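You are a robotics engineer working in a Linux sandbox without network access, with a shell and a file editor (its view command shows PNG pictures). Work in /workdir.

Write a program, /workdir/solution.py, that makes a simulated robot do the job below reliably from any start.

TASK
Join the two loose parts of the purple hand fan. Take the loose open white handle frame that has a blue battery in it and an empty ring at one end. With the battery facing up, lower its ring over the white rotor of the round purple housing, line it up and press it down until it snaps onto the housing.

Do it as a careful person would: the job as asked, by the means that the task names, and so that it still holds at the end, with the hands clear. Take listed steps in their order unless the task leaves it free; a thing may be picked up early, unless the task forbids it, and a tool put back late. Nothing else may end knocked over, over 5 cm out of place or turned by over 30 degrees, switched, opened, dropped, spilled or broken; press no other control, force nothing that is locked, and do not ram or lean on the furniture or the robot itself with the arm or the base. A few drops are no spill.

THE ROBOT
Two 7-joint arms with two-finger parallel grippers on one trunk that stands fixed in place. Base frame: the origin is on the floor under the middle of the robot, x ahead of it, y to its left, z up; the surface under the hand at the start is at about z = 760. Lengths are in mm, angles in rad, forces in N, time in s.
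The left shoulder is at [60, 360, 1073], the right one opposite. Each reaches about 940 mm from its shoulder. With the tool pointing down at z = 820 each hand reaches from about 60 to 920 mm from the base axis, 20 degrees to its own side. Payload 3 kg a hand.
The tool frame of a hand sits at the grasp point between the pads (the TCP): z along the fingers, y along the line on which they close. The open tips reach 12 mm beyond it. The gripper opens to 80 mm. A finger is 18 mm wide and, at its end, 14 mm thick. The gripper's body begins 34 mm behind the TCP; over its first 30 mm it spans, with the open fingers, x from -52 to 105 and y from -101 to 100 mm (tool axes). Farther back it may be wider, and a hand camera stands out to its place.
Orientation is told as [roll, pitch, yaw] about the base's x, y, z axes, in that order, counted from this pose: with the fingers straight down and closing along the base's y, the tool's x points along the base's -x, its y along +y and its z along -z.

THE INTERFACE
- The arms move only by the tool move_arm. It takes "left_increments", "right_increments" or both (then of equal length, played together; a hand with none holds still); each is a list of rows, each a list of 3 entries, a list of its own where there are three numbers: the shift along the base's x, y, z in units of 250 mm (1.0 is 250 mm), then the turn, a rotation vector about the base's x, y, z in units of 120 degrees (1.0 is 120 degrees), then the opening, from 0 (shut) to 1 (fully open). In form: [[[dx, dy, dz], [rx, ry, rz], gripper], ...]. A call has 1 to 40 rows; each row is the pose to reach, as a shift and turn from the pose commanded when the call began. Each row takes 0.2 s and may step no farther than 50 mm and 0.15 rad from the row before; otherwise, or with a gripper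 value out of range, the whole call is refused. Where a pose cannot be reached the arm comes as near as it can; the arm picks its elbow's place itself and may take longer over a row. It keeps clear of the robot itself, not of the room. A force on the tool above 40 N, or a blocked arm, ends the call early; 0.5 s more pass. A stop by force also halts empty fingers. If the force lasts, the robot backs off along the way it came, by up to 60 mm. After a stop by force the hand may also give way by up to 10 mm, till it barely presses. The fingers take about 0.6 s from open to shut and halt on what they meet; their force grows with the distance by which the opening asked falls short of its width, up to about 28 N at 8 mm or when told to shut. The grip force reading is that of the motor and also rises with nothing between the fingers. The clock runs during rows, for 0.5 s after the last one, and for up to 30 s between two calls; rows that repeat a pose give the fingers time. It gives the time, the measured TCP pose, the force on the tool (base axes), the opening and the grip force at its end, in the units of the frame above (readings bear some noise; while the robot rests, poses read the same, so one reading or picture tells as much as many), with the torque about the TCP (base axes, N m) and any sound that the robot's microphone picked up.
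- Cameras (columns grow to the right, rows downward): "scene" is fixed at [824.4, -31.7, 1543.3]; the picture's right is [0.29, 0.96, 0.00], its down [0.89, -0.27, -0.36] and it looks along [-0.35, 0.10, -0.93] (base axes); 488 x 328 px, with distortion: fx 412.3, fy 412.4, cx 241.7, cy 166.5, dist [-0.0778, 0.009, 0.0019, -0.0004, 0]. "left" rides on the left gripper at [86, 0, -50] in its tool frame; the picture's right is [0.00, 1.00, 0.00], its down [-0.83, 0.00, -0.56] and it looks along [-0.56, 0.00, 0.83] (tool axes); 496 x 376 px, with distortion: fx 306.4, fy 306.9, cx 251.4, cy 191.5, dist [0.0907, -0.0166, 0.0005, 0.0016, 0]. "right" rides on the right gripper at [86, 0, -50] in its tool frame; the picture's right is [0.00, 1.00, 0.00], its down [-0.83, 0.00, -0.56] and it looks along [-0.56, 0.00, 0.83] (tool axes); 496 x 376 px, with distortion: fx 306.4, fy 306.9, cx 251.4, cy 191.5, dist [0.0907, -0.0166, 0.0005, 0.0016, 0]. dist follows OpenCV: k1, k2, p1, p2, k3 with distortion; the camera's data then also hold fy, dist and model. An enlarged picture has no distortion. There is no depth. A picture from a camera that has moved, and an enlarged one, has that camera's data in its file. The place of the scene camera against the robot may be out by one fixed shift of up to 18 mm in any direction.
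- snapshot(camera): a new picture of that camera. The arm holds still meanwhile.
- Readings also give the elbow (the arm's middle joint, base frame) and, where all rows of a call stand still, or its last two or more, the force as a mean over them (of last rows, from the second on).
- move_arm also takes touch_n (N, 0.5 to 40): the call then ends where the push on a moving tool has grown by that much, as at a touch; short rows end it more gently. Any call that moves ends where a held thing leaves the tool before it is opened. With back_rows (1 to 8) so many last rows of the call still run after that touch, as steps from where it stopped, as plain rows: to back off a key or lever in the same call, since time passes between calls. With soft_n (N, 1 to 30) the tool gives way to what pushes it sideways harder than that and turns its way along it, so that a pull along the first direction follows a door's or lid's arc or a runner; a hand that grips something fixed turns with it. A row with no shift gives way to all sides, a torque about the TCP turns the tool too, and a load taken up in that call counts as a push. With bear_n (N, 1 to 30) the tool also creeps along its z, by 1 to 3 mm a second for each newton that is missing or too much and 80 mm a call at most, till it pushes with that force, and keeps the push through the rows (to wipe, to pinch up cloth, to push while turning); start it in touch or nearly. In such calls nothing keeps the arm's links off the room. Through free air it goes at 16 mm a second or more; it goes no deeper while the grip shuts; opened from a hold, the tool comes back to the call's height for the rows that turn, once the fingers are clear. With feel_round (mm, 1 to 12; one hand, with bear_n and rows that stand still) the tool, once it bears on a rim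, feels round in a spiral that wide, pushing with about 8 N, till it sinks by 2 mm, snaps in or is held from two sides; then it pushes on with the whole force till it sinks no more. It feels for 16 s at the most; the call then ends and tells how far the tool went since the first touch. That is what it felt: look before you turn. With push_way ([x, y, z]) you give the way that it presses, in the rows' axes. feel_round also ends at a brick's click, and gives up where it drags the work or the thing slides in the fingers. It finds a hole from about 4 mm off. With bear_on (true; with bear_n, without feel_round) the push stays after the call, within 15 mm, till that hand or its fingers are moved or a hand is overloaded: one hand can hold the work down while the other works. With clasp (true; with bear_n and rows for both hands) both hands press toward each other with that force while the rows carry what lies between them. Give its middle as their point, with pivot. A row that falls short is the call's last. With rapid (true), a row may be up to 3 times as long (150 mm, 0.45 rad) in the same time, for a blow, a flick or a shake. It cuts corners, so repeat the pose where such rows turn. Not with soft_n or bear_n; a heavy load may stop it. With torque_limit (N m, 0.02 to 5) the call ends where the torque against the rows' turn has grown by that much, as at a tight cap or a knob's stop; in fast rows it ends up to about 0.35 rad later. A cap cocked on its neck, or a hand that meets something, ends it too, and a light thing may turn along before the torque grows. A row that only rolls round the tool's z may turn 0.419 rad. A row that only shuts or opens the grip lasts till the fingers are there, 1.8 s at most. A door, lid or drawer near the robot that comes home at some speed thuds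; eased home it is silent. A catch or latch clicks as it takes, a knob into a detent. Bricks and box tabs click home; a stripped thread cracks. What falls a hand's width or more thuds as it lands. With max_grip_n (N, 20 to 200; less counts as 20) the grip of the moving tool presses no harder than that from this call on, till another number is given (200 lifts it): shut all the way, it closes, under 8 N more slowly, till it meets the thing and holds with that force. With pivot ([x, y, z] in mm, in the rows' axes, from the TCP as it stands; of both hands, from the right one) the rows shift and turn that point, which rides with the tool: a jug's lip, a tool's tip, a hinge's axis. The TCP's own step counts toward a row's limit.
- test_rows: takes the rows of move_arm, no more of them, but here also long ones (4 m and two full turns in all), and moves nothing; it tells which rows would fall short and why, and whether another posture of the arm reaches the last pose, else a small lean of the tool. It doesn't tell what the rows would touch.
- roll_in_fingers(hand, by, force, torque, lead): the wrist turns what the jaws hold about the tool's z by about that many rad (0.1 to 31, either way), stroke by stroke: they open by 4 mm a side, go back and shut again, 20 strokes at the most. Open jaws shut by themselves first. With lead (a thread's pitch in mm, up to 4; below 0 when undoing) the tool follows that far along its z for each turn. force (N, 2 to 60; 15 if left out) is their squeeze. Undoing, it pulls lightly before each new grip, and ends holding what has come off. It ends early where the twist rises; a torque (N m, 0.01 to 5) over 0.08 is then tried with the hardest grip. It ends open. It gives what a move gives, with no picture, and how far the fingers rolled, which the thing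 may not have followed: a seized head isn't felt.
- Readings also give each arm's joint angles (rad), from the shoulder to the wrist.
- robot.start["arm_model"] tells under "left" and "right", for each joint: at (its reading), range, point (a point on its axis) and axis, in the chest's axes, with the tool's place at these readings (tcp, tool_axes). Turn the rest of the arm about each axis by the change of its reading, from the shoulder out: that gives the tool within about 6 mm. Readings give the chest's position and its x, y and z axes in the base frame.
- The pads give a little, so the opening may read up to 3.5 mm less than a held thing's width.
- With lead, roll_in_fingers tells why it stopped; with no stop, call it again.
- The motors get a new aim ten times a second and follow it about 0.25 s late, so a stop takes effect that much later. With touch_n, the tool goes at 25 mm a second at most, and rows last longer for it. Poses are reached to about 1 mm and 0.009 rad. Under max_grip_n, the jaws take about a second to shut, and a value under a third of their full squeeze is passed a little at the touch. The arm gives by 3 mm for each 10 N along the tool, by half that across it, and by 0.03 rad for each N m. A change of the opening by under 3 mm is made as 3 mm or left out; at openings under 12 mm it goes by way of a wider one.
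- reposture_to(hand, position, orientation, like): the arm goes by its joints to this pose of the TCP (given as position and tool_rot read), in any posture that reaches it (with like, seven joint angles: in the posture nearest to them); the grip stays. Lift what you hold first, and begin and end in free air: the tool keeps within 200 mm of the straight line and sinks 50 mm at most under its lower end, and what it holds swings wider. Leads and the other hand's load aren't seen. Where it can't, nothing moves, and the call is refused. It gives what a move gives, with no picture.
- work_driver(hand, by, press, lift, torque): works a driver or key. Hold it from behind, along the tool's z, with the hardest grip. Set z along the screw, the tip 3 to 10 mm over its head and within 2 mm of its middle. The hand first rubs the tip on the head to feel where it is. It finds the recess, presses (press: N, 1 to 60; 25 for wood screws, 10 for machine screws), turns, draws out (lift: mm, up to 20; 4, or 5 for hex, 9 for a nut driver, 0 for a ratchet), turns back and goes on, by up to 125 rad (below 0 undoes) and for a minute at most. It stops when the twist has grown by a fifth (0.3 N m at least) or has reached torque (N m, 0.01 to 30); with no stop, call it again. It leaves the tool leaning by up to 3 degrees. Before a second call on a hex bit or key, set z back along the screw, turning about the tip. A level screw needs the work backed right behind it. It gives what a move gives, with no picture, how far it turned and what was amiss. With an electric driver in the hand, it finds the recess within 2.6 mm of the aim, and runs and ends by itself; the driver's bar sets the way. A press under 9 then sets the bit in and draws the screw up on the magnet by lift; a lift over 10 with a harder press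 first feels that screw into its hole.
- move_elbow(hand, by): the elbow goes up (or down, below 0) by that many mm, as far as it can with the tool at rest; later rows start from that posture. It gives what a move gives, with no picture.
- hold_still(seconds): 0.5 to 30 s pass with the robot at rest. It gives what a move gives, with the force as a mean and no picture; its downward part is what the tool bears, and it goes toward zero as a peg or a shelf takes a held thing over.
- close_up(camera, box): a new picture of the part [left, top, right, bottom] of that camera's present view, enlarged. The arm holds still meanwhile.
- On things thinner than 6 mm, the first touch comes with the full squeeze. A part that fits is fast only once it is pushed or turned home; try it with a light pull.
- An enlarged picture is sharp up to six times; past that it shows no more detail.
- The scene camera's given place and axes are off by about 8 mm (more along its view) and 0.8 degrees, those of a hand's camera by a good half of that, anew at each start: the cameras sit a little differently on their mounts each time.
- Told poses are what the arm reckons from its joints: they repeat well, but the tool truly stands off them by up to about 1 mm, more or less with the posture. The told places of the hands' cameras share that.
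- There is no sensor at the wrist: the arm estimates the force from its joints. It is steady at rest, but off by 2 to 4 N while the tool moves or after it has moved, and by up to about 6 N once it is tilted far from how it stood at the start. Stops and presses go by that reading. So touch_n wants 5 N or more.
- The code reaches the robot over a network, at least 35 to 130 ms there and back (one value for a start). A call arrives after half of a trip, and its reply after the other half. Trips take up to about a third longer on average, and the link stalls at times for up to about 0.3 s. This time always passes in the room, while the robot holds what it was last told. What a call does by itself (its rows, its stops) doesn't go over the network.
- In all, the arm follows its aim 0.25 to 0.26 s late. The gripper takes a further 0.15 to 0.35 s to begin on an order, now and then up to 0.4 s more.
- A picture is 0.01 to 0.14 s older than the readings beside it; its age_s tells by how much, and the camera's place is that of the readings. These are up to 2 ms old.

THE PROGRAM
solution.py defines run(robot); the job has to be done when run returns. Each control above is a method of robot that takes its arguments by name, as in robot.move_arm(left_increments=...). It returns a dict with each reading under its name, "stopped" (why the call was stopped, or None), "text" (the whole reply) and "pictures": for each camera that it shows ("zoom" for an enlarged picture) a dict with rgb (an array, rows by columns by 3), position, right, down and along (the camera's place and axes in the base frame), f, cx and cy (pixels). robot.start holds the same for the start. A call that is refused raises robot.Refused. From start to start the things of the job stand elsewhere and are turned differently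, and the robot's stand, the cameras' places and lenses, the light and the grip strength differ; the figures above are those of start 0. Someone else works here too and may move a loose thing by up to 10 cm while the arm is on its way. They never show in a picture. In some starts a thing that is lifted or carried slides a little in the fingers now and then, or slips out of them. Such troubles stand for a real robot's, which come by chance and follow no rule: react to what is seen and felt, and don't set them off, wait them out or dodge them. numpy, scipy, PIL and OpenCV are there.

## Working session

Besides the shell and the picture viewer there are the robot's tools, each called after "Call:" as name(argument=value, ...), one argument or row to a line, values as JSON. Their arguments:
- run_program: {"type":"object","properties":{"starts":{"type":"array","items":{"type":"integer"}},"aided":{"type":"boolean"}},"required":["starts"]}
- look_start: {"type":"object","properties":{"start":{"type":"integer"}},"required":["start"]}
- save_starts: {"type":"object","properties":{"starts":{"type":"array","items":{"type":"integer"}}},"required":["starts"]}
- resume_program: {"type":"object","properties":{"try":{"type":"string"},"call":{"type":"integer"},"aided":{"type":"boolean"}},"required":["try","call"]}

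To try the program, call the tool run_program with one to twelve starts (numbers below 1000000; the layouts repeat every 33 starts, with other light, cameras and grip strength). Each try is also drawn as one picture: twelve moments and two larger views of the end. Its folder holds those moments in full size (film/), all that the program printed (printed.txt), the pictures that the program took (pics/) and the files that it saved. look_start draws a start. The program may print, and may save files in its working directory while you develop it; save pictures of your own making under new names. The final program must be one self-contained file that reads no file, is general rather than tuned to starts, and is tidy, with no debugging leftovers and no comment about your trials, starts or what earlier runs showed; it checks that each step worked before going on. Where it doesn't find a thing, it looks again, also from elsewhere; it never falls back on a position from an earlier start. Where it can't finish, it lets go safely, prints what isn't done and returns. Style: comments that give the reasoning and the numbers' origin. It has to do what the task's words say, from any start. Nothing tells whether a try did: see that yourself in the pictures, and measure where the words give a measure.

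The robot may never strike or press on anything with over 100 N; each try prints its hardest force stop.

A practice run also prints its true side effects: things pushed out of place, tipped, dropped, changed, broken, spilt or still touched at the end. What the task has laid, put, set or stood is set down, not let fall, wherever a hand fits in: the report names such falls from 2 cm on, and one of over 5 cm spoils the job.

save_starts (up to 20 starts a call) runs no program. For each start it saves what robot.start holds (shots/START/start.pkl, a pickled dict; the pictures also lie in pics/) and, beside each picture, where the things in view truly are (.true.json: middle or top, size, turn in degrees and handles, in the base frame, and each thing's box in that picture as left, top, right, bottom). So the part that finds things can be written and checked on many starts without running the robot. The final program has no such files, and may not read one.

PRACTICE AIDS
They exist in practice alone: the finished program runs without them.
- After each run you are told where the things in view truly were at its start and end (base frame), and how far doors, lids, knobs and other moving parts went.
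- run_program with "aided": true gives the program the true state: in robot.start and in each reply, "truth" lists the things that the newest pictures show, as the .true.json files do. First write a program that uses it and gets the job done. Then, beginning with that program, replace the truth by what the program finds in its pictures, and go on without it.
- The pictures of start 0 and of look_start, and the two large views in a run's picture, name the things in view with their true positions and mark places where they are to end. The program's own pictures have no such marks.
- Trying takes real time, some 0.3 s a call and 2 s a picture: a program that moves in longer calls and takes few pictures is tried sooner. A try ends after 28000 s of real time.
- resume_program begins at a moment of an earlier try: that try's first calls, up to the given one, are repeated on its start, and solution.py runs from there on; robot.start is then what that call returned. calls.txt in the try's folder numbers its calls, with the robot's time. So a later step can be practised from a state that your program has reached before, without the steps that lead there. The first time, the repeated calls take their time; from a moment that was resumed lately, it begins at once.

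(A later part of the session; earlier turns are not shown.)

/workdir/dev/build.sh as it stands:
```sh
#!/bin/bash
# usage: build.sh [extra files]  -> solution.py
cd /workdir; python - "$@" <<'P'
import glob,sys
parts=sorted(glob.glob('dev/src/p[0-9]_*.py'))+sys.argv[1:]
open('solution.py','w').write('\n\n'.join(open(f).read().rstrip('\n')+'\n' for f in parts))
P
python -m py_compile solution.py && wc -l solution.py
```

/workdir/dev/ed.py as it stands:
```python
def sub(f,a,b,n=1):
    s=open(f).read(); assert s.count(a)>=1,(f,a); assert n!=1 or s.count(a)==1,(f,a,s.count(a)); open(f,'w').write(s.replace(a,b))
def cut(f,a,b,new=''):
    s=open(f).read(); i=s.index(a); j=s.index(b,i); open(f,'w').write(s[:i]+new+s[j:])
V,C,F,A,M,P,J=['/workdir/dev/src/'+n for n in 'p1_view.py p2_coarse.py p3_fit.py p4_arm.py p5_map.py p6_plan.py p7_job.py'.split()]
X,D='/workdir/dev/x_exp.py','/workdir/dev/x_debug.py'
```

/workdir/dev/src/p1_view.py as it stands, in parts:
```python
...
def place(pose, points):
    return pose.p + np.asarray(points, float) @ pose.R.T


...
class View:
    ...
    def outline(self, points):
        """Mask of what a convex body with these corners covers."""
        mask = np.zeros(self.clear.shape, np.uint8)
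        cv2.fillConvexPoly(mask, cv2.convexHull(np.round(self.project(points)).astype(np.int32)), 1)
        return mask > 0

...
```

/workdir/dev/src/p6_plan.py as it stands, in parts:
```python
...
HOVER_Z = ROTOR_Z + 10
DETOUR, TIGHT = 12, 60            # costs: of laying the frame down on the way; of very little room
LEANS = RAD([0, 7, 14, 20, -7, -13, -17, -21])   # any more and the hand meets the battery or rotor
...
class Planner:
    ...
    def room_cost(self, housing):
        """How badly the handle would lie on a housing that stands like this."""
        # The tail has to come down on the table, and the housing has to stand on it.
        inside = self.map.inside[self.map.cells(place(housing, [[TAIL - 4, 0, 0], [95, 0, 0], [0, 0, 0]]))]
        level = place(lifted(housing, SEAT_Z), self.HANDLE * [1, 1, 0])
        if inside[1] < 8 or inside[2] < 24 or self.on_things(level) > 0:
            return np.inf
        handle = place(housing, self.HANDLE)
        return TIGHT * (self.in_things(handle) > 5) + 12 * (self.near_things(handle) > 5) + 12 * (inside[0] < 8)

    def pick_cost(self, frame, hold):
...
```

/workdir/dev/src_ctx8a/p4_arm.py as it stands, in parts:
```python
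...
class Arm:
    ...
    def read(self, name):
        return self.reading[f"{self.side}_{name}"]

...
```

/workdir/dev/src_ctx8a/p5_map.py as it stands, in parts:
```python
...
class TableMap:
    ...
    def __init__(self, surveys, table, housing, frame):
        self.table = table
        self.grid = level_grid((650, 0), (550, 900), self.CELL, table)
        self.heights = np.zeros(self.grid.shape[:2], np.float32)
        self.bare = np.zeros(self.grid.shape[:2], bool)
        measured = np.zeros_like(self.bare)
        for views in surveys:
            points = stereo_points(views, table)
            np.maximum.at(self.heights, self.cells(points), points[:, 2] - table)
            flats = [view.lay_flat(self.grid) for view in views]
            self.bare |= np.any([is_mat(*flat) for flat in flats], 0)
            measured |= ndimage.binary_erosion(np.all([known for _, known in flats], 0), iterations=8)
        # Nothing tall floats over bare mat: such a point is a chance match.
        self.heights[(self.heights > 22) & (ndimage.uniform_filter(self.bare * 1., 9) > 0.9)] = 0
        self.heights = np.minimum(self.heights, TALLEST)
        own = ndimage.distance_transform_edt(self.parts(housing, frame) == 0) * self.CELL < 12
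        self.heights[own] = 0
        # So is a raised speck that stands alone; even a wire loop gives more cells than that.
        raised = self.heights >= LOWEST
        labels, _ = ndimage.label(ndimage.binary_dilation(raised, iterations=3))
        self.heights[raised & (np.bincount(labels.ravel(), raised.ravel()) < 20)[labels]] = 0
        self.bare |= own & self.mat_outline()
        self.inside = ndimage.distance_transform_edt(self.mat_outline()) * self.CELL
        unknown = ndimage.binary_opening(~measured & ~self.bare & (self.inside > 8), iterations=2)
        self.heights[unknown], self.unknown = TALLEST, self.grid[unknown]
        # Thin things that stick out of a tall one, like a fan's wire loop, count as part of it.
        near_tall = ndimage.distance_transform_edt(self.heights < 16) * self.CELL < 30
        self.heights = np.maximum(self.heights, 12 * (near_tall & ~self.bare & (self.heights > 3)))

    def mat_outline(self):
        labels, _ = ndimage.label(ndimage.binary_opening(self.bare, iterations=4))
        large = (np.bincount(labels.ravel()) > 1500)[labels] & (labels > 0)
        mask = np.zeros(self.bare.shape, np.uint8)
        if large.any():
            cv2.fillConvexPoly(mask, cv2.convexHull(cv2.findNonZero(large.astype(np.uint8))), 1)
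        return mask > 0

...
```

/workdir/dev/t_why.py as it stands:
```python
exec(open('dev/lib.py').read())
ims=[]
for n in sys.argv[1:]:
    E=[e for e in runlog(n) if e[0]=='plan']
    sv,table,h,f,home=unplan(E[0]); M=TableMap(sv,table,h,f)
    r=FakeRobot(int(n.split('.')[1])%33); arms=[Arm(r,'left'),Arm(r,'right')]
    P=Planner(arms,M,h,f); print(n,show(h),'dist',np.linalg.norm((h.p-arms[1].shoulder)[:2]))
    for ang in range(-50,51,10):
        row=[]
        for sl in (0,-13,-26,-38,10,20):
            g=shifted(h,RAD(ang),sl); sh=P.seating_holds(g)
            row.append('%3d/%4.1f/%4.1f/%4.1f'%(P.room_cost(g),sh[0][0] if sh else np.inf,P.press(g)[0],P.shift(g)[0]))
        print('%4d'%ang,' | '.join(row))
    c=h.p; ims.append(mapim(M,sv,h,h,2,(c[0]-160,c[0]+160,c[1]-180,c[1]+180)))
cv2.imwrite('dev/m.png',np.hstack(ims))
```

```bash
cd /workdir; python - <<'E'
exec(open('dev/ed.py').read())
sub(P,'''        handle = place(housing, self.HANDLE)
        return TIGHT * (self.in_things(handle) > 5) + 12 * (self.near_things(handle) > 5) + 12 * (inside[0] < 8)
''','''        # Let go, it had better not come to lie on something low either.
        sloping = place(housing, self.HANDLE)
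        return (40 * (self.in_things(level) > 0) + 25 * (self.in_things(sloping) > 5)
                + 12 * (self.near_things(sloping) > 5) + 12 * (inside[0] < 8))
''')
sub(P,'DETOUR, TIGHT = 12, 60            # costs: of laying the frame down on the way; of very little room','DETOUR = 12                       # cost of laying the frame down on the way')
E
sed -i 's/sv,table,h,f,home=unplan(E\[0\])/sv,table,h,f,home=unplan(E[int((n.split(".")+[0])[2])])/; s/runlog(n) if/runlog(".".join(n.split(".")[:2])) if/; s/%3d\/%4.1f/%3.0f\/%4.1f/' dev/t_why.py; OMP_NUM_THREADS=1 python dev/t_why.py 31.7.2 32.79.0 32.80.0; OMP_NUM_THREADS=1 python dev/t_plans_all.py '032_start80'
```

```text
31.7.2 [ 571.77 -194.36  759.75    0.      0.   -130.73] dist 537.8673169850696
 -50 inf/ inf/ 0.0/ inf | inf/ inf/ 0.0/ inf | inf/ inf/ 0.0/ inf | inf/ inf/ 0.0/ inf | inf/ inf/ 0.0/ inf | inf/ inf/ 0.0/ inf
 -40 inf/ inf/ 0.0/ inf | inf/ inf/ 0.0/ inf | inf/ inf/ 0.0/ inf | inf/ inf/ 0.0/ inf | inf/ inf/ 0.0/ inf | inf/ inf/ 0.0/ inf
 -30 inf/ inf/ 0.2/ inf | inf/ inf/ 0.0/ inf | inf/ inf/ 0.0/ inf |  77/ inf/ 0.0/ inf | inf/ inf/ 0.0/ inf | inf/ inf/ 0.0/ inf
 -20 inf/ inf/ 0.0/ inf | inf/ inf/ 0.2/ inf |  12/ inf/ 0.0/ inf |   0/ inf/ 0.0/ inf | inf/ inf/ 0.0/ inf | inf/ inf/ 0.0/ inf
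 -10  12/ inf/ 0.0/ inf |   0/ inf/ 0.2/ inf |   0/13.4/ 0.0/ inf |   0/ inf/ 0.0/ inf |  77/ inf/ 0.0/ inf | inf/ inf/ 0.0/ inf
   0   0/ inf/ 0.0/ inf |   0/ inf/ 0.0/ inf |   0/ inf/ 0.0/ inf |   0/13.4/ 0.2/ inf |  12/ inf/ 0.0/ inf |  12/ inf/ 0.0/ inf
  10   0/ inf/ 0.0/ inf |   0/ inf/ 0.0/ inf |   0/ inf/ 0.0/ inf |   0/ inf/ 0.2/ inf |   0/ inf/ 0.0/ inf |  12/ inf/ 0.0/ inf
  20   0/ inf/ 0.0/ inf |   0/ inf/ 0.0/ inf |   0/ inf/ 0.0/ inf |   0/ inf/ 0.0/ inf |   0/ inf/ 0.0/ inf | inf/ inf/ 0.0/ inf
  30   0/ inf/ 0.0/ inf |   0/ inf/ 0.0/ inf |   0/ inf/ 0.0/ inf |   0/ inf/ 0.0/ inf |   0/ inf/ 0.0/ inf | inf/ inf/ 0.0/ inf
  40   0/ inf/ 0.0/ inf |   0/ inf/ 0.0/ inf |   0/ 3.1/ 0.0/ inf |   0/ 2.2/ 0.0/ inf | inf/ inf/ 0.0/ inf | inf/ inf/ 0.0/ inf
  50   0/ inf/ 0.0/ inf |   0/ 3.1/ 0.0/ inf |   0/ 2.2/ 0.0/ inf |   0/ 1.1/ 0.0/ inf | inf/ inf/ 0.0/ inf | inf/ inf/ 0.0/ inf
32.79.0 [ 846.4  -306.    760.12    0.      0.    -56.18] dist 788.175203130472
 -50  37/ inf/ 3.8/ inf |  37/ 2.1/ 4.1/ inf | inf/ 3.1/ 4.6/ inf | inf/ 3.9/ 5.7/ inf |  37/ inf/ 2.9/ inf |  12/ 3.1/ 2.2/ inf
 -40  12/ 2.5/ 2.7/ inf | inf/ 5.1/ 2.9/ inf | inf/ inf/ 4.0/ inf | inf/ inf/ 5.0/ inf |  12/ 1.8/ 2.7/ inf |  12/ 1.2/ 1.9/ inf
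 -30  52/ inf/ 2.8/ inf | inf/ inf/ 3.7/ inf | inf/ inf/ 4.7/ inf | inf/ inf/ 5.6/ inf |   0/ 4.2/ 2.3/ inf |   0/ 2.4/ 1.5/ inf
 -20 inf/11.8/ 2.3/ 2.9 | inf/ inf/ 3.0/ 4.2 | inf/ inf/ 3.6/ inf | inf/ inf/ 4.7/ inf |  12/ 7.7/ 1.8/ inf |   0/ 3.9/ 1.0/ inf
 -10 inf/11.2/ 1.8/ 2.2 | inf/16.4/ 2.4/ 3.3 |  77/ inf/ 3.0/ 4.4 | inf/ inf/ 3.0/ inf | inf/ 7.4/ 1.2/ inf |   0/ 4.2/ 0.4/ inf
   0 inf/ 7.9/ 1.3/ 1.6 | inf/11.6/ 1.8/ 1.8 | inf/ inf/ 2.4/ 2.8 | inf/ inf/ 3.0/ 3.7 |  77/ 7.1/ 0.5/ inf |  77/ 6.4/ 0.0/ inf
  10 inf/ 7.5/ 0.6/ 1.6 | inf/11.0/ 1.6/ 1.6 | inf/15.7/ 1.8/ 1.6 |  77/ inf/ 2.4/ 2.5 |  77/ 6.7/ 0.0/ inf | inf/ 4.3/ 0.0/ inf
  20 inf/ 7.0/ 0.0/ 1.6 | inf/ 8.0/ 0.9/ 1.6 |  37/11.4/ 1.6/ 1.6 |  37/15.8/ 1.8/ 1.6 | inf/ 6.2/ 0.0/ inf | inf/ 4.2/ 0.0/ inf
  30 inf/ 6.5/ 0.0/ 1.6 |  37/ 7.5/ 0.1/ 1.6 |  12/10.7/ 1.2/ 1.6 |  12/11.7/ 1.6/ 1.6 | inf/ 5.7/ 0.0/ inf | inf/ 3.9/ 0.0/ inf
  40  37/ 5.8/ 0.0/ 1.6 |  37/ 6.9/ 0.0/ 1.6 |  12/ 8.0/ 0.4/ 1.6 |   0/11.0/ 1.4/ 1.6 | inf/ 4.2/ 0.0/ inf | inf/ 3.5/ 0.0/ inf
  50  37/13.4/ 0.0/ inf |  12/ 6.2/ 0.0/ 1.6 |   0/ 7.3/ 0.0/ 1.6 |   0/10.2/ 0.6/ 1.6 |  77/ 5.1/ 0.0/ inf | inf/ 2.9/ 0.0/ inf
32.80.0 [ 852.55 -265.9   760.16    0.      0.   -115.04] dist 798.065832093181
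 -50 inf/ 0.0/ 1.3/ 3.0 | inf/ 0.0/ 1.3/ 3.0 | inf/ 0.0/ 2.5/ 3.7 |  77/ 0.0/ 2.5/ 4.3 | inf/ 0.0/ 0.0/ inf | inf/ inf/ 0.0/ inf
 -40 inf/ 0.0/ 1.3/ 3.0 | inf/ 0.0/ 2.0/ 3.0 | inf/ 0.0/ 2.7/ 3.8 | inf/ 0.0/ 3.2/ 6.3 | inf/ 1.3/ 0.2/ inf | inf/ 1.3/ 0.0/ inf
 -30 inf/ 1.1/ 1.5/ 3.0 | inf/ 1.1/ 2.4/ 3.0 | inf/ 1.1/ 2.7/ 3.8 | inf/ 1.9/ 3.6/ inf | inf/ 1.1/ 0.9/ inf | inf/ 2.9/ 0.2/ inf
 -20 inf/ 2.5/ 1.5/ 3.0 | inf/ 2.5/ 2.7/ 3.0 | inf/ 2.7/ 2.7/ 3.8 | inf/ 4.1/ 4.2/ 7.5 | inf/ 2.6/ 1.2/ 3.0 | inf/ 2.6/ 0.2/ inf
 -10 inf/ 2.1/ 1.9/ 3.0 | inf/ 2.1/ 3.4/ 3.3 | inf/ 2.5/ 3.9/ 4.7 | inf/ 2.8/ 5.7/ inf | inf/ 2.1/ 1.5/ 3.0 | inf/ 2.1/ 0.2/ inf
   0 inf/ 0.7/ 2.5/ 2.2 | inf/ 1.1/ 3.7/ 3.7 |  77/ 2.2/ 6.2/ 5.8 |  37/ 3.6/ 8.0/ inf | inf/ 0.7/ 1.5/ 2.2 | inf/ 0.7/ 0.2/ inf
  10 inf/ 0.0/ 2.8/ 2.9 |  37/ 2.0/ 4.5/ 4.5 |  37/ 4.3/ 6.3/ 5.6 |  37/ inf/ inf/ 7.5 | inf/ 0.0/ 1.3/ 2.2 | inf/ 0.0/ 0.0/ inf
  20  37/ 1.2/ 2.7/ 3.0 |  37/ 4.0/ 3.3/ 5.0 |  37/ inf/ 5.6/ 5.6 |  37/ inf/ inf/ inf |  77/ 0.0/ 1.1/ 2.2 | inf/ 0.0/ 0.0/ inf
  30  37/ 2.5/ 2.3/ 3.3 |  37/ inf/ 3.8/ 5.5 |  37/ inf/ inf/ inf |  37/ inf/ inf/ inf |  37/ 0.8/ 0.8/ 2.5 |  37/ 0.0/ 0.0/ inf
  40  37/ 4.4/ 1.9/ 3.8 |  37/ inf/ 3.2/ 5.6 |  77/ inf/ 5.3/ inf | inf/ inf/ inf/ inf |  37/ 2.0/ 0.3/ 3.0 |  37/ 0.3/ 0.0/ inf
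  50  37/ 7.5/ 1.4/ 4.1 | inf/ inf/ 3.0/ inf | inf/ inf/ 3.7/ inf | inf/ inf/ 5.6/ inf |  37/ 2.9/ 0.0/ 3.0 |  37/ 1.3/ 0.0/ inf
032_start80(L14) #0 shift(r10,20mm,30deg,drag8,c63) relay(l0@84,67mm,90deg) join(r0,c39,room37) 8s
032_start80(L14) #1 shift(r-10,25mm,40deg,drag13,c28) relay(l0@84,67mm,90deg) join(r0,c2,room0) 6s
```

View /workdir/dev/m.png

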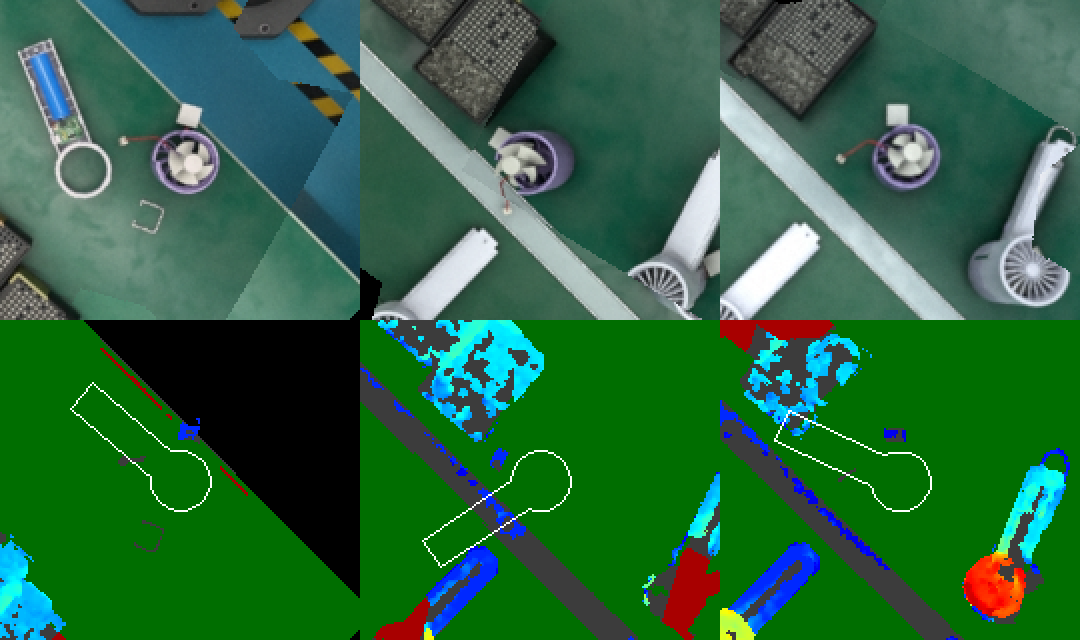

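```bash
cd /workdir; python - <<'E'
exec(open('dev/ed.py').read())
sub(P,'''        # Let go, it had better not come to lie on something low either.
        sloping = place(housing, self.HANDLE)
        return (40 * (self.in_things(level) > 0) + 25 * (self.in_things(sloping) > 5)
''','''        # Over something low is a last resort: a plain white thing shows only by its low outline.
        sloping = place(housing, self.HANDLE)
        return (40 * (self.in_things(level) > 0) + 100 * (self.in_things(sloping) > 5)
''')
sub(M,'''        self.heights[(self.heights > 22) & (ndimage.uniform_filter(self.bare * 1., 9) > 0.9)] = 0
''','''        empty = ndimage.uniform_filter((self.bare | ~self.mat_outline()) * 1., 9) > 0.9
        self.heights[(self.heights > 22) & empty & self.mat_outline()] = 0
''')
E
OMP_NUM_THREADS=1 python dev/t_plans_all.py '032_start80' '031*' '028*' '032_start79'
```

```text
032_start80(L14) #0 shift(r10,20mm,30deg,drag8,c138) relay(l0@84,67mm,90deg) join(r0,c114,room112) 8s
032_start80(L14) #1 shift(r-10,25mm,40deg,drag13,c28) relay(l0@84,67mm,90deg) join(r0,c2,room0) 6s
031_start11(L11) #0 relay(l14@112,141mm,0deg) join(r0,c0,room0) 8s
031_start11(L11) #1 join(r20,c4,room0) 0s
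031_start11(L11) #2 join(r0,c0,room0) 0s
031_start20(L20) #0 join(l-7,c1,room0) 0s
031_start20(L20) #1 join(l0,c0,room0) 0s
031_start20(L20) #2 join(l0,c0,room0) 0s
031_start23(L23) #0 join(r0,c0,room0) 0s
031_start23(L23) #1 relay(r0@84,255mm,-45deg) join(r0,c0,room0) 4s
031_start23(L23) #2 relay(r0@84,229mm,-60deg) join(r0,c0,room0) 4s
031_start23(L23) #4 join(r0,c0,room0) 0s
031_start27(L27) #0 join(l14,c4,room0) 0s
031_start27(L27) #1 join(r0,c0,room0) 0s
031_start32(L32) #0 join(l-13,c6,room0) 0s
031_start32(L32) #1 relay(l0@124,70mm,0deg) join(l7,c2,room0) 2s
031_start32(L32) #3 relay(l0@84,22mm,0deg) join(l7,c2,room0) 2s
031_start32(L32) #5 join(l7,c2,room0) 0s
031_start32(L32) #6 join(l7,c2,room0) 0s
031_start32(L32) #7 join(l7,c2,room0) 0s
031_start32(L32) #8 join(l7,c2,room0) 0s
031_start32(L32) #9 join(l7,c2,room0) 0s
031_start42(L9) #0 join(r0,c0,room0) 0s
031_start43(L10) #0 join(l7,c4,room0) 0s
031_start43(L10) #1 join(r0,c1,room0) 0s
031_start53(L20) #0 join(l-7,c1,room0) 0s
031_start53(L20) #1 join(l-7,c1,room0) 0s
031_start56(L23) #0 join(r0,c0,room0) 0s
031_start56(L23) #1 NOPLAN 12s
031_start60(L27) #0 join(l14,c4,room0) 0s
031_start60(L27) #1 join(l20,c4,room0) 0s
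031_start7(L7) #0 relay(l0@84,65mm,90deg) join(r0,c2,room0) 4s
031_start7(L7) #2 join(r-7,c2,room0) 0s
031_start7(L7) #3 join(r-7,c2,room0) 0s
031_start9(L9) #0 join(r0,c0,room0) 0s
031_start9(L9) #1 join(r0,c0,room0) 0s
031_start9(L9) #2 join(r0,c0,room0) 0s
028_start24(L24) #0 relay(l14@98,148mm,0deg) join(r0,c0,room0) 10s
028_start25(L25) #0 shift(r0,28mm,30deg,drag4,c24) join(r0,c12,room12) 1s
028_start26(L26) #0 relay(l0@84,135mm,-90deg) join(r-21,c17,room0) 6s
028_start26(L26) #1 shift(r10,26mm,10deg,drag32,c47) relay(l0@70,144mm,105deg) join(r-17,c24,room12) 4s
028_start26(L26) #3 join(r-17,c26,room12) 0s
028_start27(L27) #0 join(l14,c4,room0) 0s
028_start27(L27) #1 join(r0,c0,room0) 0s
028_start29(L29) #0 shift(l0,10mm,-20deg,drag12,c8) join(r0,c0,room0) 1s
028_start32(L32) #0 join(l-13,c6,room0) 0s
032_start79(L13) #0 shift(r0,22mm,50deg,drag41,c64) relay(l0@84,157mm,-90deg) join(r-13,c18,room12) 5s
```

```bash
cd /workdir; python - <<'E'
exec(open('dev/ed.py').read())
sub(M,'''        # Nothing tall floats over bare mat: such a point is a chance match.
        empty = ndimage.uniform_filter((self.bare | ~self.mat_outline()) * 1., 9) > 0.9
        self.heights[(self.heights > 22) & empty & self.mat_outline()] = 0
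''','''        outline = self.mat_outline()
        # Nothing tall floats over bare mat: such a point is a chance match.
        empty = outline & (ndimage.uniform_filter((self.bare | ~outline) * 1., 9) > 0.9)
        self.heights[empty & (self.heights > 22)] = 0
''')
sub(M,'''        self.bare |= own & self.mat_outline()
        self.inside = ndimage.distance_transform_edt(self.mat_outline()) * self.CELL
''','''        self.bare |= own & outline
        self.inside = ndimage.distance_transform_edt(outline) * self.CELL
''')
E
grep -n "PLAN" runs/031_start56/log.txt; cat runs/031_start56/printed.txt;  OMP_NUM_THREADS=1 python dev/t_why.py 31.56.1 31.56.0 | head -13
```

```text
24:  PLAN (0.0, 'right', 0, True, None) room 0
350:  PLAN None room 0
Trouble: dropped on purpose.
While laying the frame down: the right arm was stopped: stopped in row 14 (right hand): the force on the tool passed its limit at 45 N (the readings are from after the stop); the commanded pose is now the measured one.
While laying the frame down: the right arm was stopped: stopped in row 3 (right hand): the force on the tool passed its limit at 40 N (the readings are from after the stop); the commanded pose is now the measured one.
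While laying the frame down: the right arm was stopped: stopped in row 4 (right hand): the force on the tool passed its limit at 43 N (the readings are from after the stop); the commanded pose is now the measured one.
Trouble: the fingers did not close on the fallen frame.
Trouble: the fingers did not close on the fallen frame.
Trouble: the fingers did not close on the fallen frame.
Trouble: the fingers did not close on the fallen frame.
Trouble: the fingers did not close on the fallen frame.
Trouble: the fingers did not close on the fallen frame.
Trouble: the fingers did not close on the fallen frame.
Trouble: the frame was not found lying with its battery up.
Trouble: there is no room or reach to set the frame on the housing.
Not done: the frame is not snapped onto the housing.
31.56.1 [ 618.54 -198.45  760.23    0.      0.     62.3 ] dist 581.2942828356333
 -50 inf/ inf/ 0.0/ inf | inf/ inf/ 0.0/ inf | inf/ inf/ 0.0/ inf | inf/ inf/ 0.0/ inf | inf/ inf/ 0.0/ inf | inf/ inf/ 0.2/ inf
 -40 inf/ inf/ 0.0/ inf | inf/ inf/ 0.0/ inf | inf/ inf/ 0.0/ inf | inf/ 3.1/ 0.0/ inf | inf/ inf/ 0.2/ inf | inf/ inf/ 0.2/ inf
 -30 inf/ inf/ 0.0/ inf | 152/ inf/ 0.0/ inf |  12/ 8.8/ 0.0/ inf |  12/ 0.0/ 0.0/ inf | inf/ inf/ 0.2/ inf | inf/ inf/ 0.2/ inf
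 -20 152/ inf/ 0.0/ inf |  12/ inf/ 0.0/ inf |   0/ 0.0/ 0.0/ inf |   0/ 0.0/ 0.0/ inf | inf/ inf/ 0.2/ inf | inf/ inf/ 1.5/ inf
 -10  12/ inf/ 0.0/ inf |   0/ 1.1/ 0.0/ inf |   0/ 0.0/ 0.0/ inf |   0/ 0.0/ 0.0/ inf |  12/ inf/ 0.2/ inf | inf/ inf/ 1.5/ inf
   0   0/ inf/ 0.0/ inf |   0/ 0.0/ 0.0/ inf |   0/ 0.0/ 0.0/ inf |   0/ 0.0/ 0.0/ inf |  12/ inf/ 0.2/ inf |  52/ inf/ inf/ inf
  10   0/ 0.0/ 0.2/ inf |   0/ 0.0/ 0.0/ inf |   0/ 0.0/ 0.0/ inf |  12/ 0.0/ 0.0/ inf |   0/ inf/ 0.2/ inf |  12/ inf/ 1.5/ inf
  20   0/ 0.0/ 0.2/ inf |   0/ 0.0/ 0.0/ inf |  12/ 0.0/ 0.0/ inf |  12/ 0.0/ 0.0/ inf |   0/ 0.0/ 1.5/ inf |  12/ inf/ 3.0/ inf
  30  12/ 0.0/ 0.2/ inf |  12/ 0.0/ 0.0/ inf |  12/ 0.0/ 0.0/ inf | inf/ 0.0/ 0.0/ inf |   0/ 0.0/ 1.5/ inf |   0/ 1.1/ 1.5/ inf
  40  12/ 0.0/ 0.2/ inf |  12/ 0.0/ 0.0/ inf | inf/ 0.0/ 0.0/ inf | inf/ 0.0/ 0.0/ inf |  12/ 0.0/ 1.5/ inf |   0/ 0.0/ 0.2/ inf
  50  12/ 0.0/ 0.2/ inf |  12/ 0.0/ 0.0/ inf | inf/ 0.0/ 0.0/ inf | inf/ 0.0/ 0.0/ inf |  12/ 0.0/ 1.5/ inf |  12/ 0.0/ 0.2/ inf
31.56.0 [704.86 -82.89 760.31   0.     0.    60.9 ] dist 701.7591491840936
```

View /workdir/dev/m.png

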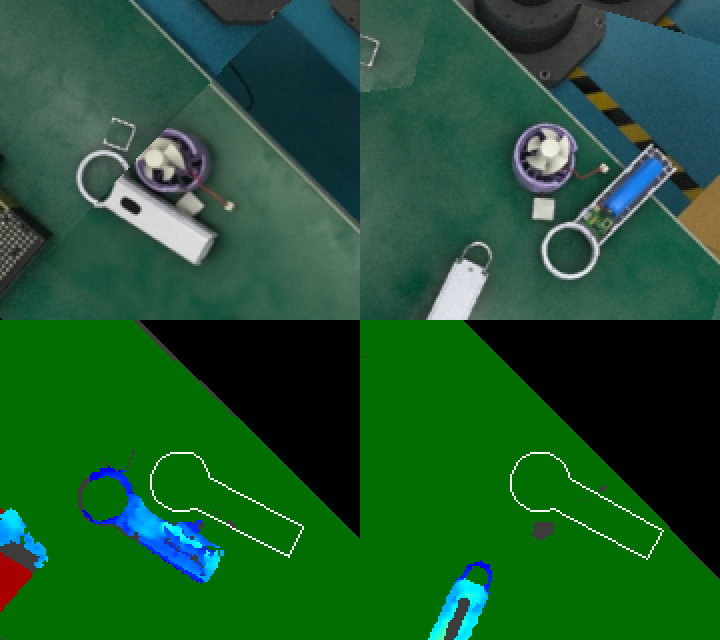

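```bash
cd /workdir; dev/build.sh dev/x_debug.py
```

```text
1739 solution.py
```

Call:
run_program(
  starts=[90,91,92,93,94,95,96,97,98,99,100,101],
)

```text
start 90: the program ran to its end; ended at 186 s after 71 calls; force stops 0; side effects: none; picture: runs/033_start90/film.png
truly, at the start (base frame, mm): motor housing middle [805.0, -283.0, 773.0], turned -124.0 degrees; small screw middle [541.0, -480.0, 761.0], turned -159.0 degrees; square hanging loop middle [664.0, -262.0, 761.0], turned 159.0 degrees; small screw middle [553.0, -486.0, 761.0], turned -118.0 degrees; small screw middle [540.0, -494.0, 761.0], turned 36.0 degrees; driver lever middle [484.0, -550.0, 802.0], turned to -0.0 degrees (shut 0.0, open 7.0); small screw middle [588.0, -492.0, 761.0], turned -94.0 degrees; electric screwdriver middle [475.0, -546.0, 778.0], turned -116.0 degrees; motor plug middle [745.0, -271.0, 763.0], turned -136.0 degrees; screw tray middle [705.0, -443.0, 773.0], turned -129.0 degrees; motor lead middle [767.0, -266.0, 775.0]; driver bit middle [574.0, -595.0, 778.0], turned to 0.0 degrees (shut 0.0, open 360.0); battery cell middle [803.0, 3.0, 772.0], turned -135.0 degrees; fan rotor middle [805.0, -283.0, 793.0], turned to 0.0 degrees (shut 0.0, open 360.0); screw tray middle [780.0, -396.0, 773.0], turned -131.0 degrees; handle frame middle [828.0, -22.0, 771.0], turned -135.0 degrees
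truly, at the end (base frame, mm): motor housing middle [805.0, -283.0, 776.0], turned -126.0 degrees; driver lever middle [484.0, -550.0, 802.0], turned to -0.0 degrees (shut 0.0, open 7.0); driver bit middle [574.0, -595.0, 778.0], turned to 0.0 degrees (shut 0.0, open 360.0); small screw middle [591.0, -524.0, 761.0], turned -149.0 degrees; small screw middle [567.0, -507.0, 761.0], turned -166.0 degrees; small screw middle [559.0, -507.0, 761.0], turned 126.0 degrees; small screw middle [581.0, -504.0, 761.0], turned 81.0 degrees; electric screwdriver middle [475.0, -546.0, 778.0], turned -116.0 degrees; small screw middle [561.0, -501.0, 761.0], turned -26.0 degrees; small screw middle [550.0, -507.0, 761.0], turned -162.0 degrees; small screw middle [563.0, -498.0, 761.0], turned 150.0 degrees; small screw middle [579.0, -493.0, 761.0], turned -67.0 degrees; small screw middle [573.0, -494.0, 761.0], turned 142.0 degrees; small screw middle [553.0, -497.0, 761.0], turned 115.0 degrees; small screw middle [571.0, -487.0, 761.0], turned 28.0 degrees; small screw middle [559.0, -488.0, 761.0], turned 50.0 degrees
truly, parts that move: driver lever turns from 0 (shut) to 7 (open) degrees: -0 at the start, -0 to -0 on the way, -0 at the end; driver bit turns from 0 (shut) to 360 (open) degrees: 0 at the start, 0 to 0 on the way, 0 at the end; fan rotor turns from 0 (shut) to 360 (open) degrees: 0 at the start, 0 to 0.3 on the way, 0.3 at the end; fan rotor turns from 0 (shut) to 360 (open) degrees: 0 at the start, 0 to 0.1 on the way, 0.1 at the end; fan rotor turns from 0 (shut) to 360 (open) degrees: -0 at the start, -0 to -0 on the way, -0 at the end; fan button slides from 0 (shut) to 1 (open) mm: -0 at the start, -0 to -0 on the way, -0 at the end; long carton flap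 turns from 0 (shut) to 180 (open) degrees: 215.6 at the start, 215.6 to 215.6 on the way, 215.6 at the end; outer carton flap turns from 0 (shut) to 180 (open) degrees: 213.6 at the start, 213.6 to 213.6 on the way, 213.6 at the end
The frame is snapped onto the housing.

start 91: the program ran to its end; ended at 186 s after 92 calls; force stops 0; side effects: none; picture: runs/033_start91/film.png
truly, at the start (base frame, mm): motor housing middle [844.0, -304.0, 773.0], turned -38.0 degrees; rear shell middle [263.0, -650.0, 793.0], turned -131.0 degrees; fan rotor middle [301.0, -683.0, 796.0], turned to -0.0 degrees (shut 0.0, open 360.0); rear shell middle [190.0, -709.0, 793.0], turned -138.0 degrees; fan button middle [263.0, -673.0, 780.0], slid to -0.0 (shut 0.0, open 1.0); fan rotor middle [224.0, -746.0, 796.0], turned to -0.0 degrees (shut 0.0, open 360.0); hand fan middle [303.0, -685.0, 776.0], turned -131.0 degrees; handle frame middle [263.0, -650.0, 781.0], turned -131.0 degrees; hand fan middle [225.0, -748.0, 776.0], turned -138.0 degrees; handle frame middle [190.0, -709.0, 781.0], turned -138.0 degrees; driver lever middle [413.0, -550.0, 802.0], turned to -0.0 degrees (shut 0.0, open 7.0); direction slide middle [358.0, -522.0, 799.0], slid to 0.0 (shut 0.0, open 6.0); air speed tester middle [457.0, -821.0, 778.0], turned -135.0 degrees; electric screwdriver middle [405.0, -546.0, 778.0], turned -116.0 degrees; driver bit middle [504.0, -595.0, 778.0], turned to 0.0 degrees (shut 0.0, open 360.0); cell charger middle [251.0, -944.0, 780.0], turned -135.0 degrees
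truly, at the end (base frame, mm): motor housing middle [832.0, -281.0, 776.0], turned 3.0 degrees; driver bit middle [504.0, -595.0, 778.0], turned to 0.0 degrees (shut 0.0, open 360.0); small screw middle [521.0, -524.0, 761.0], turned -149.0 degrees; small screw middle [521.0, -517.0, 761.0], turned 141.0 degrees; small screw middle [526.0, -507.0, 761.0], turned -124.0 degrees; screw tray middle [634.0, -443.0, 773.0], turned -129.0 degrees; electric screwdriver middle [405.0, -546.0, 778.0], turned -116.0 degrees; screw tray middle [709.0, -396.0, 773.0], turned -131.0 degrees; air speed tester middle [457.0, -821.0, 778.0], turned -135.0 degrees; rear shell middle [698.0, 587.0, 663.0], turned 135.0 degrees; rear shell middle [676.0, 635.0, 663.0], turned -45.0 degrees; square hanging loop middle [593.0, -262.0, 761.0], turned 159.0 degrees; rear shell middle [772.0, 516.0, 663.0], turned 135.0 degrees; battery cell middle [834.0, -369.0, 777.0], turned 1.0 degrees; rear shell middle [748.0, 563.0, 663.0], turned -45.0 degrees; handle frame middle [833.0, -334.0, 781.0], turned 1.0 degrees
truly, parts that move: fan rotor turns from 0 (shut) to 360 (open) degrees: -0 at the start, -0 to -0 on the way, -0 at the end; fan button slides from 0 (shut) to 1 (open) mm: -0 at the start, -0 to -0 on the way, -0 at the end; fan rotor turns from 0 (shut) to 360 (open) degrees: -0 at the start, -0 to -0 on the way, -0 at the end; driver lever turns from 0 (shut) to 7 (open) degrees: -0 at the start, -0 to -0 on the way, -0 at the end; direction slide slides from 0 (shut) to 6 (open) mm: 0 at the start, 0 to 0 on the way, 0 at the end; driver bit turns from 0 (shut) to 360 (open) degrees: 0 at the start, 0 to 0 on the way, 0 at the end; fan rotor turns from 0 (shut) to 360 (open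) degrees: 0 at the start, 0 to 0 on the way, -0 at the end; fan rotor turns from 0 (shut) to 360 (open) degrees: -0 at the start, -0 to -0 on the way, -0 at the end
Trouble: there is no room or reach to set the frame on the housing.
The frame is snapped onto the housing.

start 92: the program ran to its end; ended at 873 s after 418 calls; force stops 0; side effects: none; picture: runs/033_start92/film.png
truly, at the start (base frame, mm): motor housing middle [851.0, -253.0, 773.0], turned 82.0 degrees; driver lever middle [448.0, -514.0, 802.0], turned to -0.0 degrees (shut 0.0, open 7.0); electric screwdriver middle [440.0, -510.0, 778.0], turned -116.0 degrees; battery cell middle [768.0, 38.0, 772.0], turned -135.0 degrees; square hanging loop middle [629.0, -226.0, 761.0], turned 159.0 degrees; screw tray middle [670.0, -408.0, 773.0], turned -129.0 degrees; driver bit middle [539.0, -559.0, 778.0], turned to 0.0 degrees (shut 0.0, open 360.0); handle frame middle [793.0, 14.0, 771.0], turned -135.0 degrees; fan button middle [790.0, -8.0, 768.0], slid to -0.0 (shut 0.0, open 1.0); screw tray middle [745.0, -360.0, 773.0], turned -131.0 degrees; long carton flap middle [699.0, 371.0, 648.0], turned to 215.6 degrees (shut 0.0, open 180.0); rear shell middle [299.0, -615.0, 793.0], turned -131.0 degrees; outer carton flap middle [707.0, 369.0, 622.0], turned to 213.6 degrees (shut 0.0, open 180.0); hand fan middle [338.0, -649.0, 776.0], turned -131.0 degrees
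truly, at the end (base frame, mm): motor housing middle [842.0, -243.0, 773.0], turned 91.0 degrees; driver bit middle [539.0, -559.0, 778.0], turned to 0.0 degrees (shut 0.0, open 360.0); driver lever middle [448.0, -514.0, 802.0], turned to -0.0 degrees (shut 0.0, open 7.0); small screw middle [556.0, -489.0, 761.0], turned -149.0 degrees; small screw middle [556.0, -482.0, 761.0], turned 141.0 degrees; small screw middle [562.0, -472.0, 761.0], turned -124.0 degrees; small screw middle [554.0, -468.0, 761.0], turned 91.0 degrees; small screw middle [545.0, -469.0, 761.0], turned 81.0 degrees; small screw middle [552.0, -456.0, 761.0], turned -94.0 degrees; small screw middle [544.0, -457.0, 761.0], turned -67.0 degrees; electric screwdriver middle [440.0, -510.0, 778.0], turned -116.0 degrees; screw tray middle [670.0, -408.0, 773.0], turned -129.0 degrees; air speed tester middle [492.0, -786.0, 778.0], turned -135.0 degrees; vane wheel middle [560.0, -800.0, 783.0], turned to 0.0 degrees (shut 0.0, open 360.0); rear shell middle [299.0, -615.0, 793.0], turned -131.0 degrees; screw tray middle [745.0, -360.0, 773.0], turned -131.0 degrees
truly, parts that move: driver lever turns from 0 (shut) to 7 (open) degrees: -0 at the start, -0 to -0 on the way, -0 at the end; driver bit turns from 0 (shut) to 360 (open) degrees: 0 at the start, 0 to 0 on the way, 0 at the end; fan button slides from 0 (shut) to 1 (open) mm: -0 at the start, -0 to -0 on the way, -0 at the end; long carton flap turns from 0 (shut) to 180 (open) degrees: 215.6 at the start, 215.6 to 215.6 on the way, 215.6 at the end; outer carton flap turns from 0 (shut) to 180 (open) degrees: 213.6 at the start, 213.6 to 213.6 on the way, 213.6 at the end; fan rotor turns from 0 (shut) to 360 (open) degrees: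 0 at the start, 0 to 0 on the way, 0 at the end; fan rotor turns from 0 (shut) to 360 (open) degrees: -0 at the start, -0 to -0 on the way, -0 at the end; fan rotor turns from 0 (shut) to 360 (open) degrees: 0 at the start, 0 to 0 on the way, 0 at the end
Trouble: the right arm was stopped: stopped in row 11 (right hand): the held thing left the tool; the commanded pose is now the measured one.
Trouble: the ring is not where the hand should hold it.
Trouble: the ring is not where the hand should hold it.
Trouble: the right arm was stopped: stopped in row 6 (right hand): the held thing left the tool; the commanded pose is now the measured one.
Trouble: the ring is not where the hand should hold it.
Trouble: the ring is not where the hand should hold it.
Trouble: the right arm was stopped: stopped in row 5 (right hand): the held thing left the tool; the commanded pose is now the measured one.
Trouble: the right arm was stopped: stopped in row 4 (right hand): the held thing left the tool; the commanded pose is now the measured one.
Trouble: the ring is not where the hand should hold it.
Trouble: the right arm was stopped: stopped in row 7 (right hand): the held thing left the tool; the commanded pose is now the measured one.
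Not done: the frame is not snapped onto the housing.

start 93: the program ran to its end; ended at 131 s after 53 calls; force stops 0; side effects: none; picture: runs/033_start93/film.png
truly, at the start (base frame, mm): motor housing middle [716.0, -221.0, 773.0], turned -128.0 degrees; fan rotor middle [716.0, -221.0, 793.0], turned to 0.0 degrees (shut 0.0, open 360.0); motor lead middle [680.0, -202.0, 775.0]; motor plug middle [657.0, -206.0, 763.0], turned -140.0 degrees; small screw middle [550.0, -379.0, 761.0], turned 16.0 degrees; square hanging loop middle [664.0, -191.0, 761.0], turned 159.0 degrees; screw tray middle [705.0, -373.0, 773.0], turned -129.0 degrees; small screw middle [557.0, -402.0, 761.0], turned 36.0 degrees; small screw middle [565.0, -407.0, 761.0], turned -109.0 degrees; small screw middle [560.0, -408.0, 761.0], turned -123.0 degrees; small screw middle [571.0, -416.0, 761.0], turned 28.0 degrees; small screw middle [566.0, -416.0, 761.0], turned 71.0 degrees; small screw middle [587.0, -421.0, 761.0], turned -94.0 degrees; small screw middle [579.0, -422.0, 761.0], turned -67.0 degrees; small screw middle [559.0, -417.0, 761.0], turned 50.0 degrees; small screw middle [573.0, -423.0, 761.0], turned 142.0 degrees
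truly, at the end (base frame, mm): motor housing middle [717.0, -221.0, 776.0], turned -128.0 degrees; driver bit middle [574.0, -524.0, 778.0], turned to 0.0 degrees (shut 0.0, open 360.0); driver lever middle [484.0, -479.0, 802.0], turned to -0.0 degrees (shut 0.0, open 7.0); electric screwdriver middle [475.0, -475.0, 778.0], turned -116.0 degrees; small screw middle [591.0, -453.0, 761.0], turned -149.0 degrees; small screw middle [591.0, -447.0, 761.0], turned 141.0 degrees; small screw middle [567.0, -436.0, 761.0], turned -166.0 degrees; small screw middle [597.0, -437.0, 761.0], turned -124.0 degrees; small screw middle [559.0, -437.0, 761.0], turned 126.0 degrees; small screw middle [550.0, -436.0, 761.0], turned -162.0 degrees; small screw middle [581.0, -433.0, 761.0], turned 81.0 degrees; small screw middle [590.0, -432.0, 761.0], turned 91.0 degrees; small screw middle [561.0, -430.0, 761.0], turned -26.0 degrees; small screw middle [574.0, -428.0, 761.0], turned -6.0 degrees; small screw middle [563.0, -427.0, 761.0], turned 150.0 degrees; small screw middle [553.0, -427.0, 761.0], turned 115.0 degrees
truly, parts that move: fan rotor turns from 0 (shut) to 360 (open) degrees: 0 at the start, -0.2 to 0 on the way, -0.1 at the end; fan rotor turns from 0 (shut) to 360 (open) degrees: 0 at the start, 0 to 0 on the way, 0 at the end; fan button slides from 0 (shut) to 1 (open) mm: -0 at the start, -0 to -0 on the way, -0 at the end; fan rotor turns from 0 (shut) to 360 (open) degrees: -0 at the start, -0 to -0 on the way, -0 at the end; driver bit turns from 0 (shut) to 360 (open) degrees: 0 at the start, 0 to 0 on the way, 0 at the end; driver lever turns from 0 (shut) to 7 (open) degrees: -0 at the start, -0 to -0 on the way, -0 at the end
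The frame is snapped onto the housing.

start 94: the program ran to its end; ended at 149 s after 61 calls; force stops 0; side effects: none; picture: runs/033_start94/film.png
truly, at the start (base frame, mm): motor housing middle [714.0, -181.0, 773.0], turned 145.0 degrees; square hanging loop middle [664.0, -262.0, 761.0], turned 159.0 degrees; small screw middle [550.0, -450.0, 761.0], turned 16.0 degrees; small screw middle [557.0, -473.0, 761.0], turned 36.0 degrees; small screw middle [541.0, -480.0, 761.0], turned -159.0 degrees; small screw middle [560.0, -479.0, 761.0], turned -123.0 degrees; small screw middle [565.0, -477.0, 761.0], turned -109.0 degrees; small screw middle [553.0, -486.0, 761.0], turned -118.0 degrees; small screw middle [540.0, -494.0, 761.0], turned 36.0 degrees; fan rotor middle [714.0, -181.0, 793.0], turned to 0.0 degrees (shut 0.0, open 360.0); small screw middle [559.0, -488.0, 761.0], turned 50.0 degrees; small screw middle [566.0, -487.0, 761.0], turned 71.0 degrees; small screw middle [571.0, -487.0, 761.0], turned 28.0 degrees; small screw middle [553.0, -497.0, 761.0], turned 115.0 degrees; small screw middle [562.0, -494.0, 761.0], turned -23.0 degrees; small screw middle [563.0, -498.0, 761.0], turned 150.0 degrees
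truly, at the end (base frame, mm): motor housing middle [716.0, -180.0, 776.0], turned 145.0 degrees; driver lever middle [484.0, -550.0, 802.0], turned to -0.0 degrees (shut 0.0, open 7.0); driver bit middle [574.0, -595.0, 778.0], turned to 0.0 degrees (shut 0.0, open 360.0); small screw middle [567.0, -507.0, 761.0], turned -166.0 degrees; small screw middle [559.0, -507.0, 761.0], turned 126.0 degrees; electric screwdriver middle [475.0, -546.0, 778.0], turned -116.0 degrees; small screw middle [550.0, -507.0, 761.0], turned -162.0 degrees; small screw middle [561.0, -501.0, 761.0], turned -26.0 degrees; small screw middle [574.0, -499.0, 761.0], turned -6.0 degrees; small screw middle [563.0, -498.0, 761.0], turned 150.0 degrees; small screw middle [579.0, -493.0, 761.0], turned -67.0 degrees; small screw middle [573.0, -494.0, 761.0], turned 142.0 degrees; small screw middle [562.0, -494.0, 761.0], turned -23.0 degrees; small screw middle [553.0, -497.0, 761.0], turned 115.0 degrees; small screw middle [571.0, -487.0, 761.0], turned 28.0 degrees; small screw middle [559.0, -488.0, 761.0], turned 50.0 degrees
truly, parts that move: fan rotor turns from 0 (shut) to 360 (open) degrees: 0 at the start, 0 to 0 on the way, 0 at the end; fan rotor turns from 0 (shut) to 360 (open) degrees: 0 at the start, 0 to 0 on the way, 0 at the end; fan rotor turns from 0 (shut) to 360 (open) degrees: -0 at the start, -0 to -0 on the way, -0 at the end; fan button slides from 0 (shut) to 1 (open) mm: -0 at the start, -0 to -0 on the way, -0 at the end; driver lever turns from 0 (shut) to 7 (open) degrees: -0 at the start, -0 to -0 on the way, -0 at the end; driver bit turns from 0 (shut) to 360 (open) degrees: 0 at the start, 0 to 0 on the way, 0 at the end; long carton flap turns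 from 0 (shut) to 180 (open) degrees: 215.6 at the start, 215.6 to 215.6 on the way, 215.6 at the end; outer carton flap turns from 0 (shut) to 180 (open) degrees: 213.6 at the start, 213.6 to 213.6 on the way, 213.6 at the end
The frame is snapped onto the housing.

start 95: the program ran to its end; ended at 157 s after 69 calls; force stops 0; side effects: none; picture: runs/033_start95/film.png
truly, at the start (base frame, mm): motor housing middle [643.0, -134.0, 773.0], turned 166.0 degrees; square hanging loop middle [593.0, -262.0, 761.0], turned 159.0 degrees; fan rotor middle [643.0, -134.0, 793.0], turned to 0.0 degrees (shut 0.0, open 360.0); motor plug middle [633.0, -74.0, 763.0], turned 154.0 degrees; battery cell middle [733.0, 3.0, 772.0], turned -135.0 degrees; small screw middle [490.0, -479.0, 761.0], turned -123.0 degrees; motor lead middle [646.0, -93.0, 775.0]; small screw middle [469.0, -494.0, 761.0], turned 36.0 degrees; handle frame middle [757.0, -22.0, 771.0], turned -135.0 degrees; screw tray middle [634.0, -443.0, 773.0], turned -129.0 degrees; cooling plate middle [687.0, -121.0, 762.0], turned 100.0 degrees; screw tray middle [709.0, -396.0, 773.0], turned -131.0 degrees; long carton flap middle [664.0, 336.0, 648.0], turned to 215.6 degrees (shut 0.0, open 180.0); outer carton flap middle [672.0, 333.0, 622.0], turned to 213.6 degrees (shut 0.0, open 180.0)
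truly, at the end (base frame, mm): motor housing middle [641.0, -126.0, 776.0], turned 142.0 degrees; driver bit middle [503.0, -595.0, 778.0], turned to 0.0 degrees (shut 0.0, open 360.0); small screw middle [521.0, -524.0, 761.0], turned -149.0 degrees; small screw middle [521.0, -517.0, 761.0], turned 141.0 degrees; small screw middle [526.0, -507.0, 761.0], turned -124.0 degrees; small screw middle [519.0, -503.0, 761.0], turned 91.0 degrees; screw tray middle [634.0, -443.0, 773.0], turned -129.0 degrees; electric screwdriver middle [405.0, -546.0, 778.0], turned -116.0 degrees; screw tray middle [709.0, -396.0, 773.0], turned -131.0 degrees; air speed tester middle [456.0, -821.0, 778.0], turned -135.0 degrees; square hanging loop middle [593.0, -262.0, 761.0], turned 159.0 degrees; long carton flap middle [664.0, 336.0, 648.0], turned to 215.6 degrees (shut 0.0, open 180.0)
truly, parts that move: fan rotor turns from 0 (shut) to 360 (open) degrees: 0 at the start, -0.2 to 0.7 on the way, 0.7 at the end; long carton flap turns from 0 (shut) to 180 (open) degrees: 215.6 at the start, 215.6 to 215.6 on the way, 215.6 at the end; outer carton flap turns from 0 (shut) to 180 (open) degrees: 213.6 at the start, 213.6 to 213.6 on the way, 213.6 at the end; fan rotor turns from 0 (shut) to 360 (open) degrees: 0 at the start, 0 to 0 on the way, 0 at the end; fan rotor turns from 0 (shut) to 360 (open) degrees: -0 at the start, -0 to -0 on the way, -0 at the end; fan button slides from 0 (shut) to 1 (open) mm: -0 at the start, -0 to -0 on the way, -0 at the end; fan rotor turns from 0 (shut) to 360 (open) degrees: -0.2 at the start, -0.2 to -0.2 on the way, -0.2 at the end; fan rotor turns from 0 (shut) to 360 (open) degrees: 0.7 at the start, 0.7 to 0.7 on the way, 0.7 at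 the end
The frame is snapped onto the housing.

start 96: the program ran to its end; ended at 300 s after 136 calls; force stops 0; side effects: none; picture: runs/033_start96/film.png
truly, at the start (base frame, mm): motor housing middle [766.0, -110.0, 773.0], turned -56.0 degrees; square hanging loop middle [699.0, -226.0, 761.0], turned 159.0 degrees; small screw middle [588.0, -451.0, 761.0], turned -118.0 degrees; electric screwdriver middle [511.0, -510.0, 778.0], turned -116.0 degrees; motor plug middle [733.0, -162.0, 763.0], turned -69.0 degrees; motor lead middle [737.0, -139.0, 775.0]; small screw middle [603.0, -471.0, 761.0], turned -166.0 degrees; cooling plate middle [725.0, -90.0, 762.0], turned -122.0 degrees; battery cell middle [839.0, 38.0, 772.0], turned -135.0 degrees; fan rotor middle [766.0, -110.0, 793.0], turned to 0.0 degrees (shut 0.0, open 360.0); handle frame middle [863.0, 14.0, 771.0], turned -135.0 degrees; screw tray middle [740.0, -408.0, 773.0], turned -129.0 degrees; screw tray middle [815.0, -360.0, 773.0], turned -131.0 degrees; long carton flap middle [770.0, 371.0, 648.0], turned to 215.6 degrees (shut 0.0, open 180.0)
truly, at the end (base frame, mm): motor housing middle [765.0, -111.0, 776.0], turned -55.0 degrees; driver lever middle [519.0, -515.0, 802.0], turned to -0.0 degrees (shut 0.0, open 7.0); driver bit middle [609.0, -559.0, 778.0], turned to 0.0 degrees (shut 0.0, open 360.0); electric screwdriver middle [511.0, -510.0, 778.0], turned -116.0 degrees; small screw middle [586.0, -471.0, 761.0], turned -162.0 degrees; small screw middle [595.0, -472.0, 761.0], turned 126.0 degrees; small screw middle [603.0, -471.0, 761.0], turned -166.0 degrees; small screw middle [596.0, -466.0, 761.0], turned -26.0 degrees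; small screw middle [589.0, -462.0, 761.0], turned 115.0 degrees; small screw middle [598.0, -463.0, 761.0], turned 150.0 degrees; small screw middle [575.0, -459.0, 761.0], turned 36.0 degrees; small screw middle [609.0, -464.0, 761.0], turned -6.0 degrees; small screw middle [597.0, -458.0, 761.0], turned -23.0 degrees; small screw middle [608.0, -458.0, 761.0], turned 142.0 degrees; small screw middle [588.0, -451.0, 761.0], turned -118.0 degrees; small screw middle [594.0, -453.0, 761.0], turned 50.0 degrees
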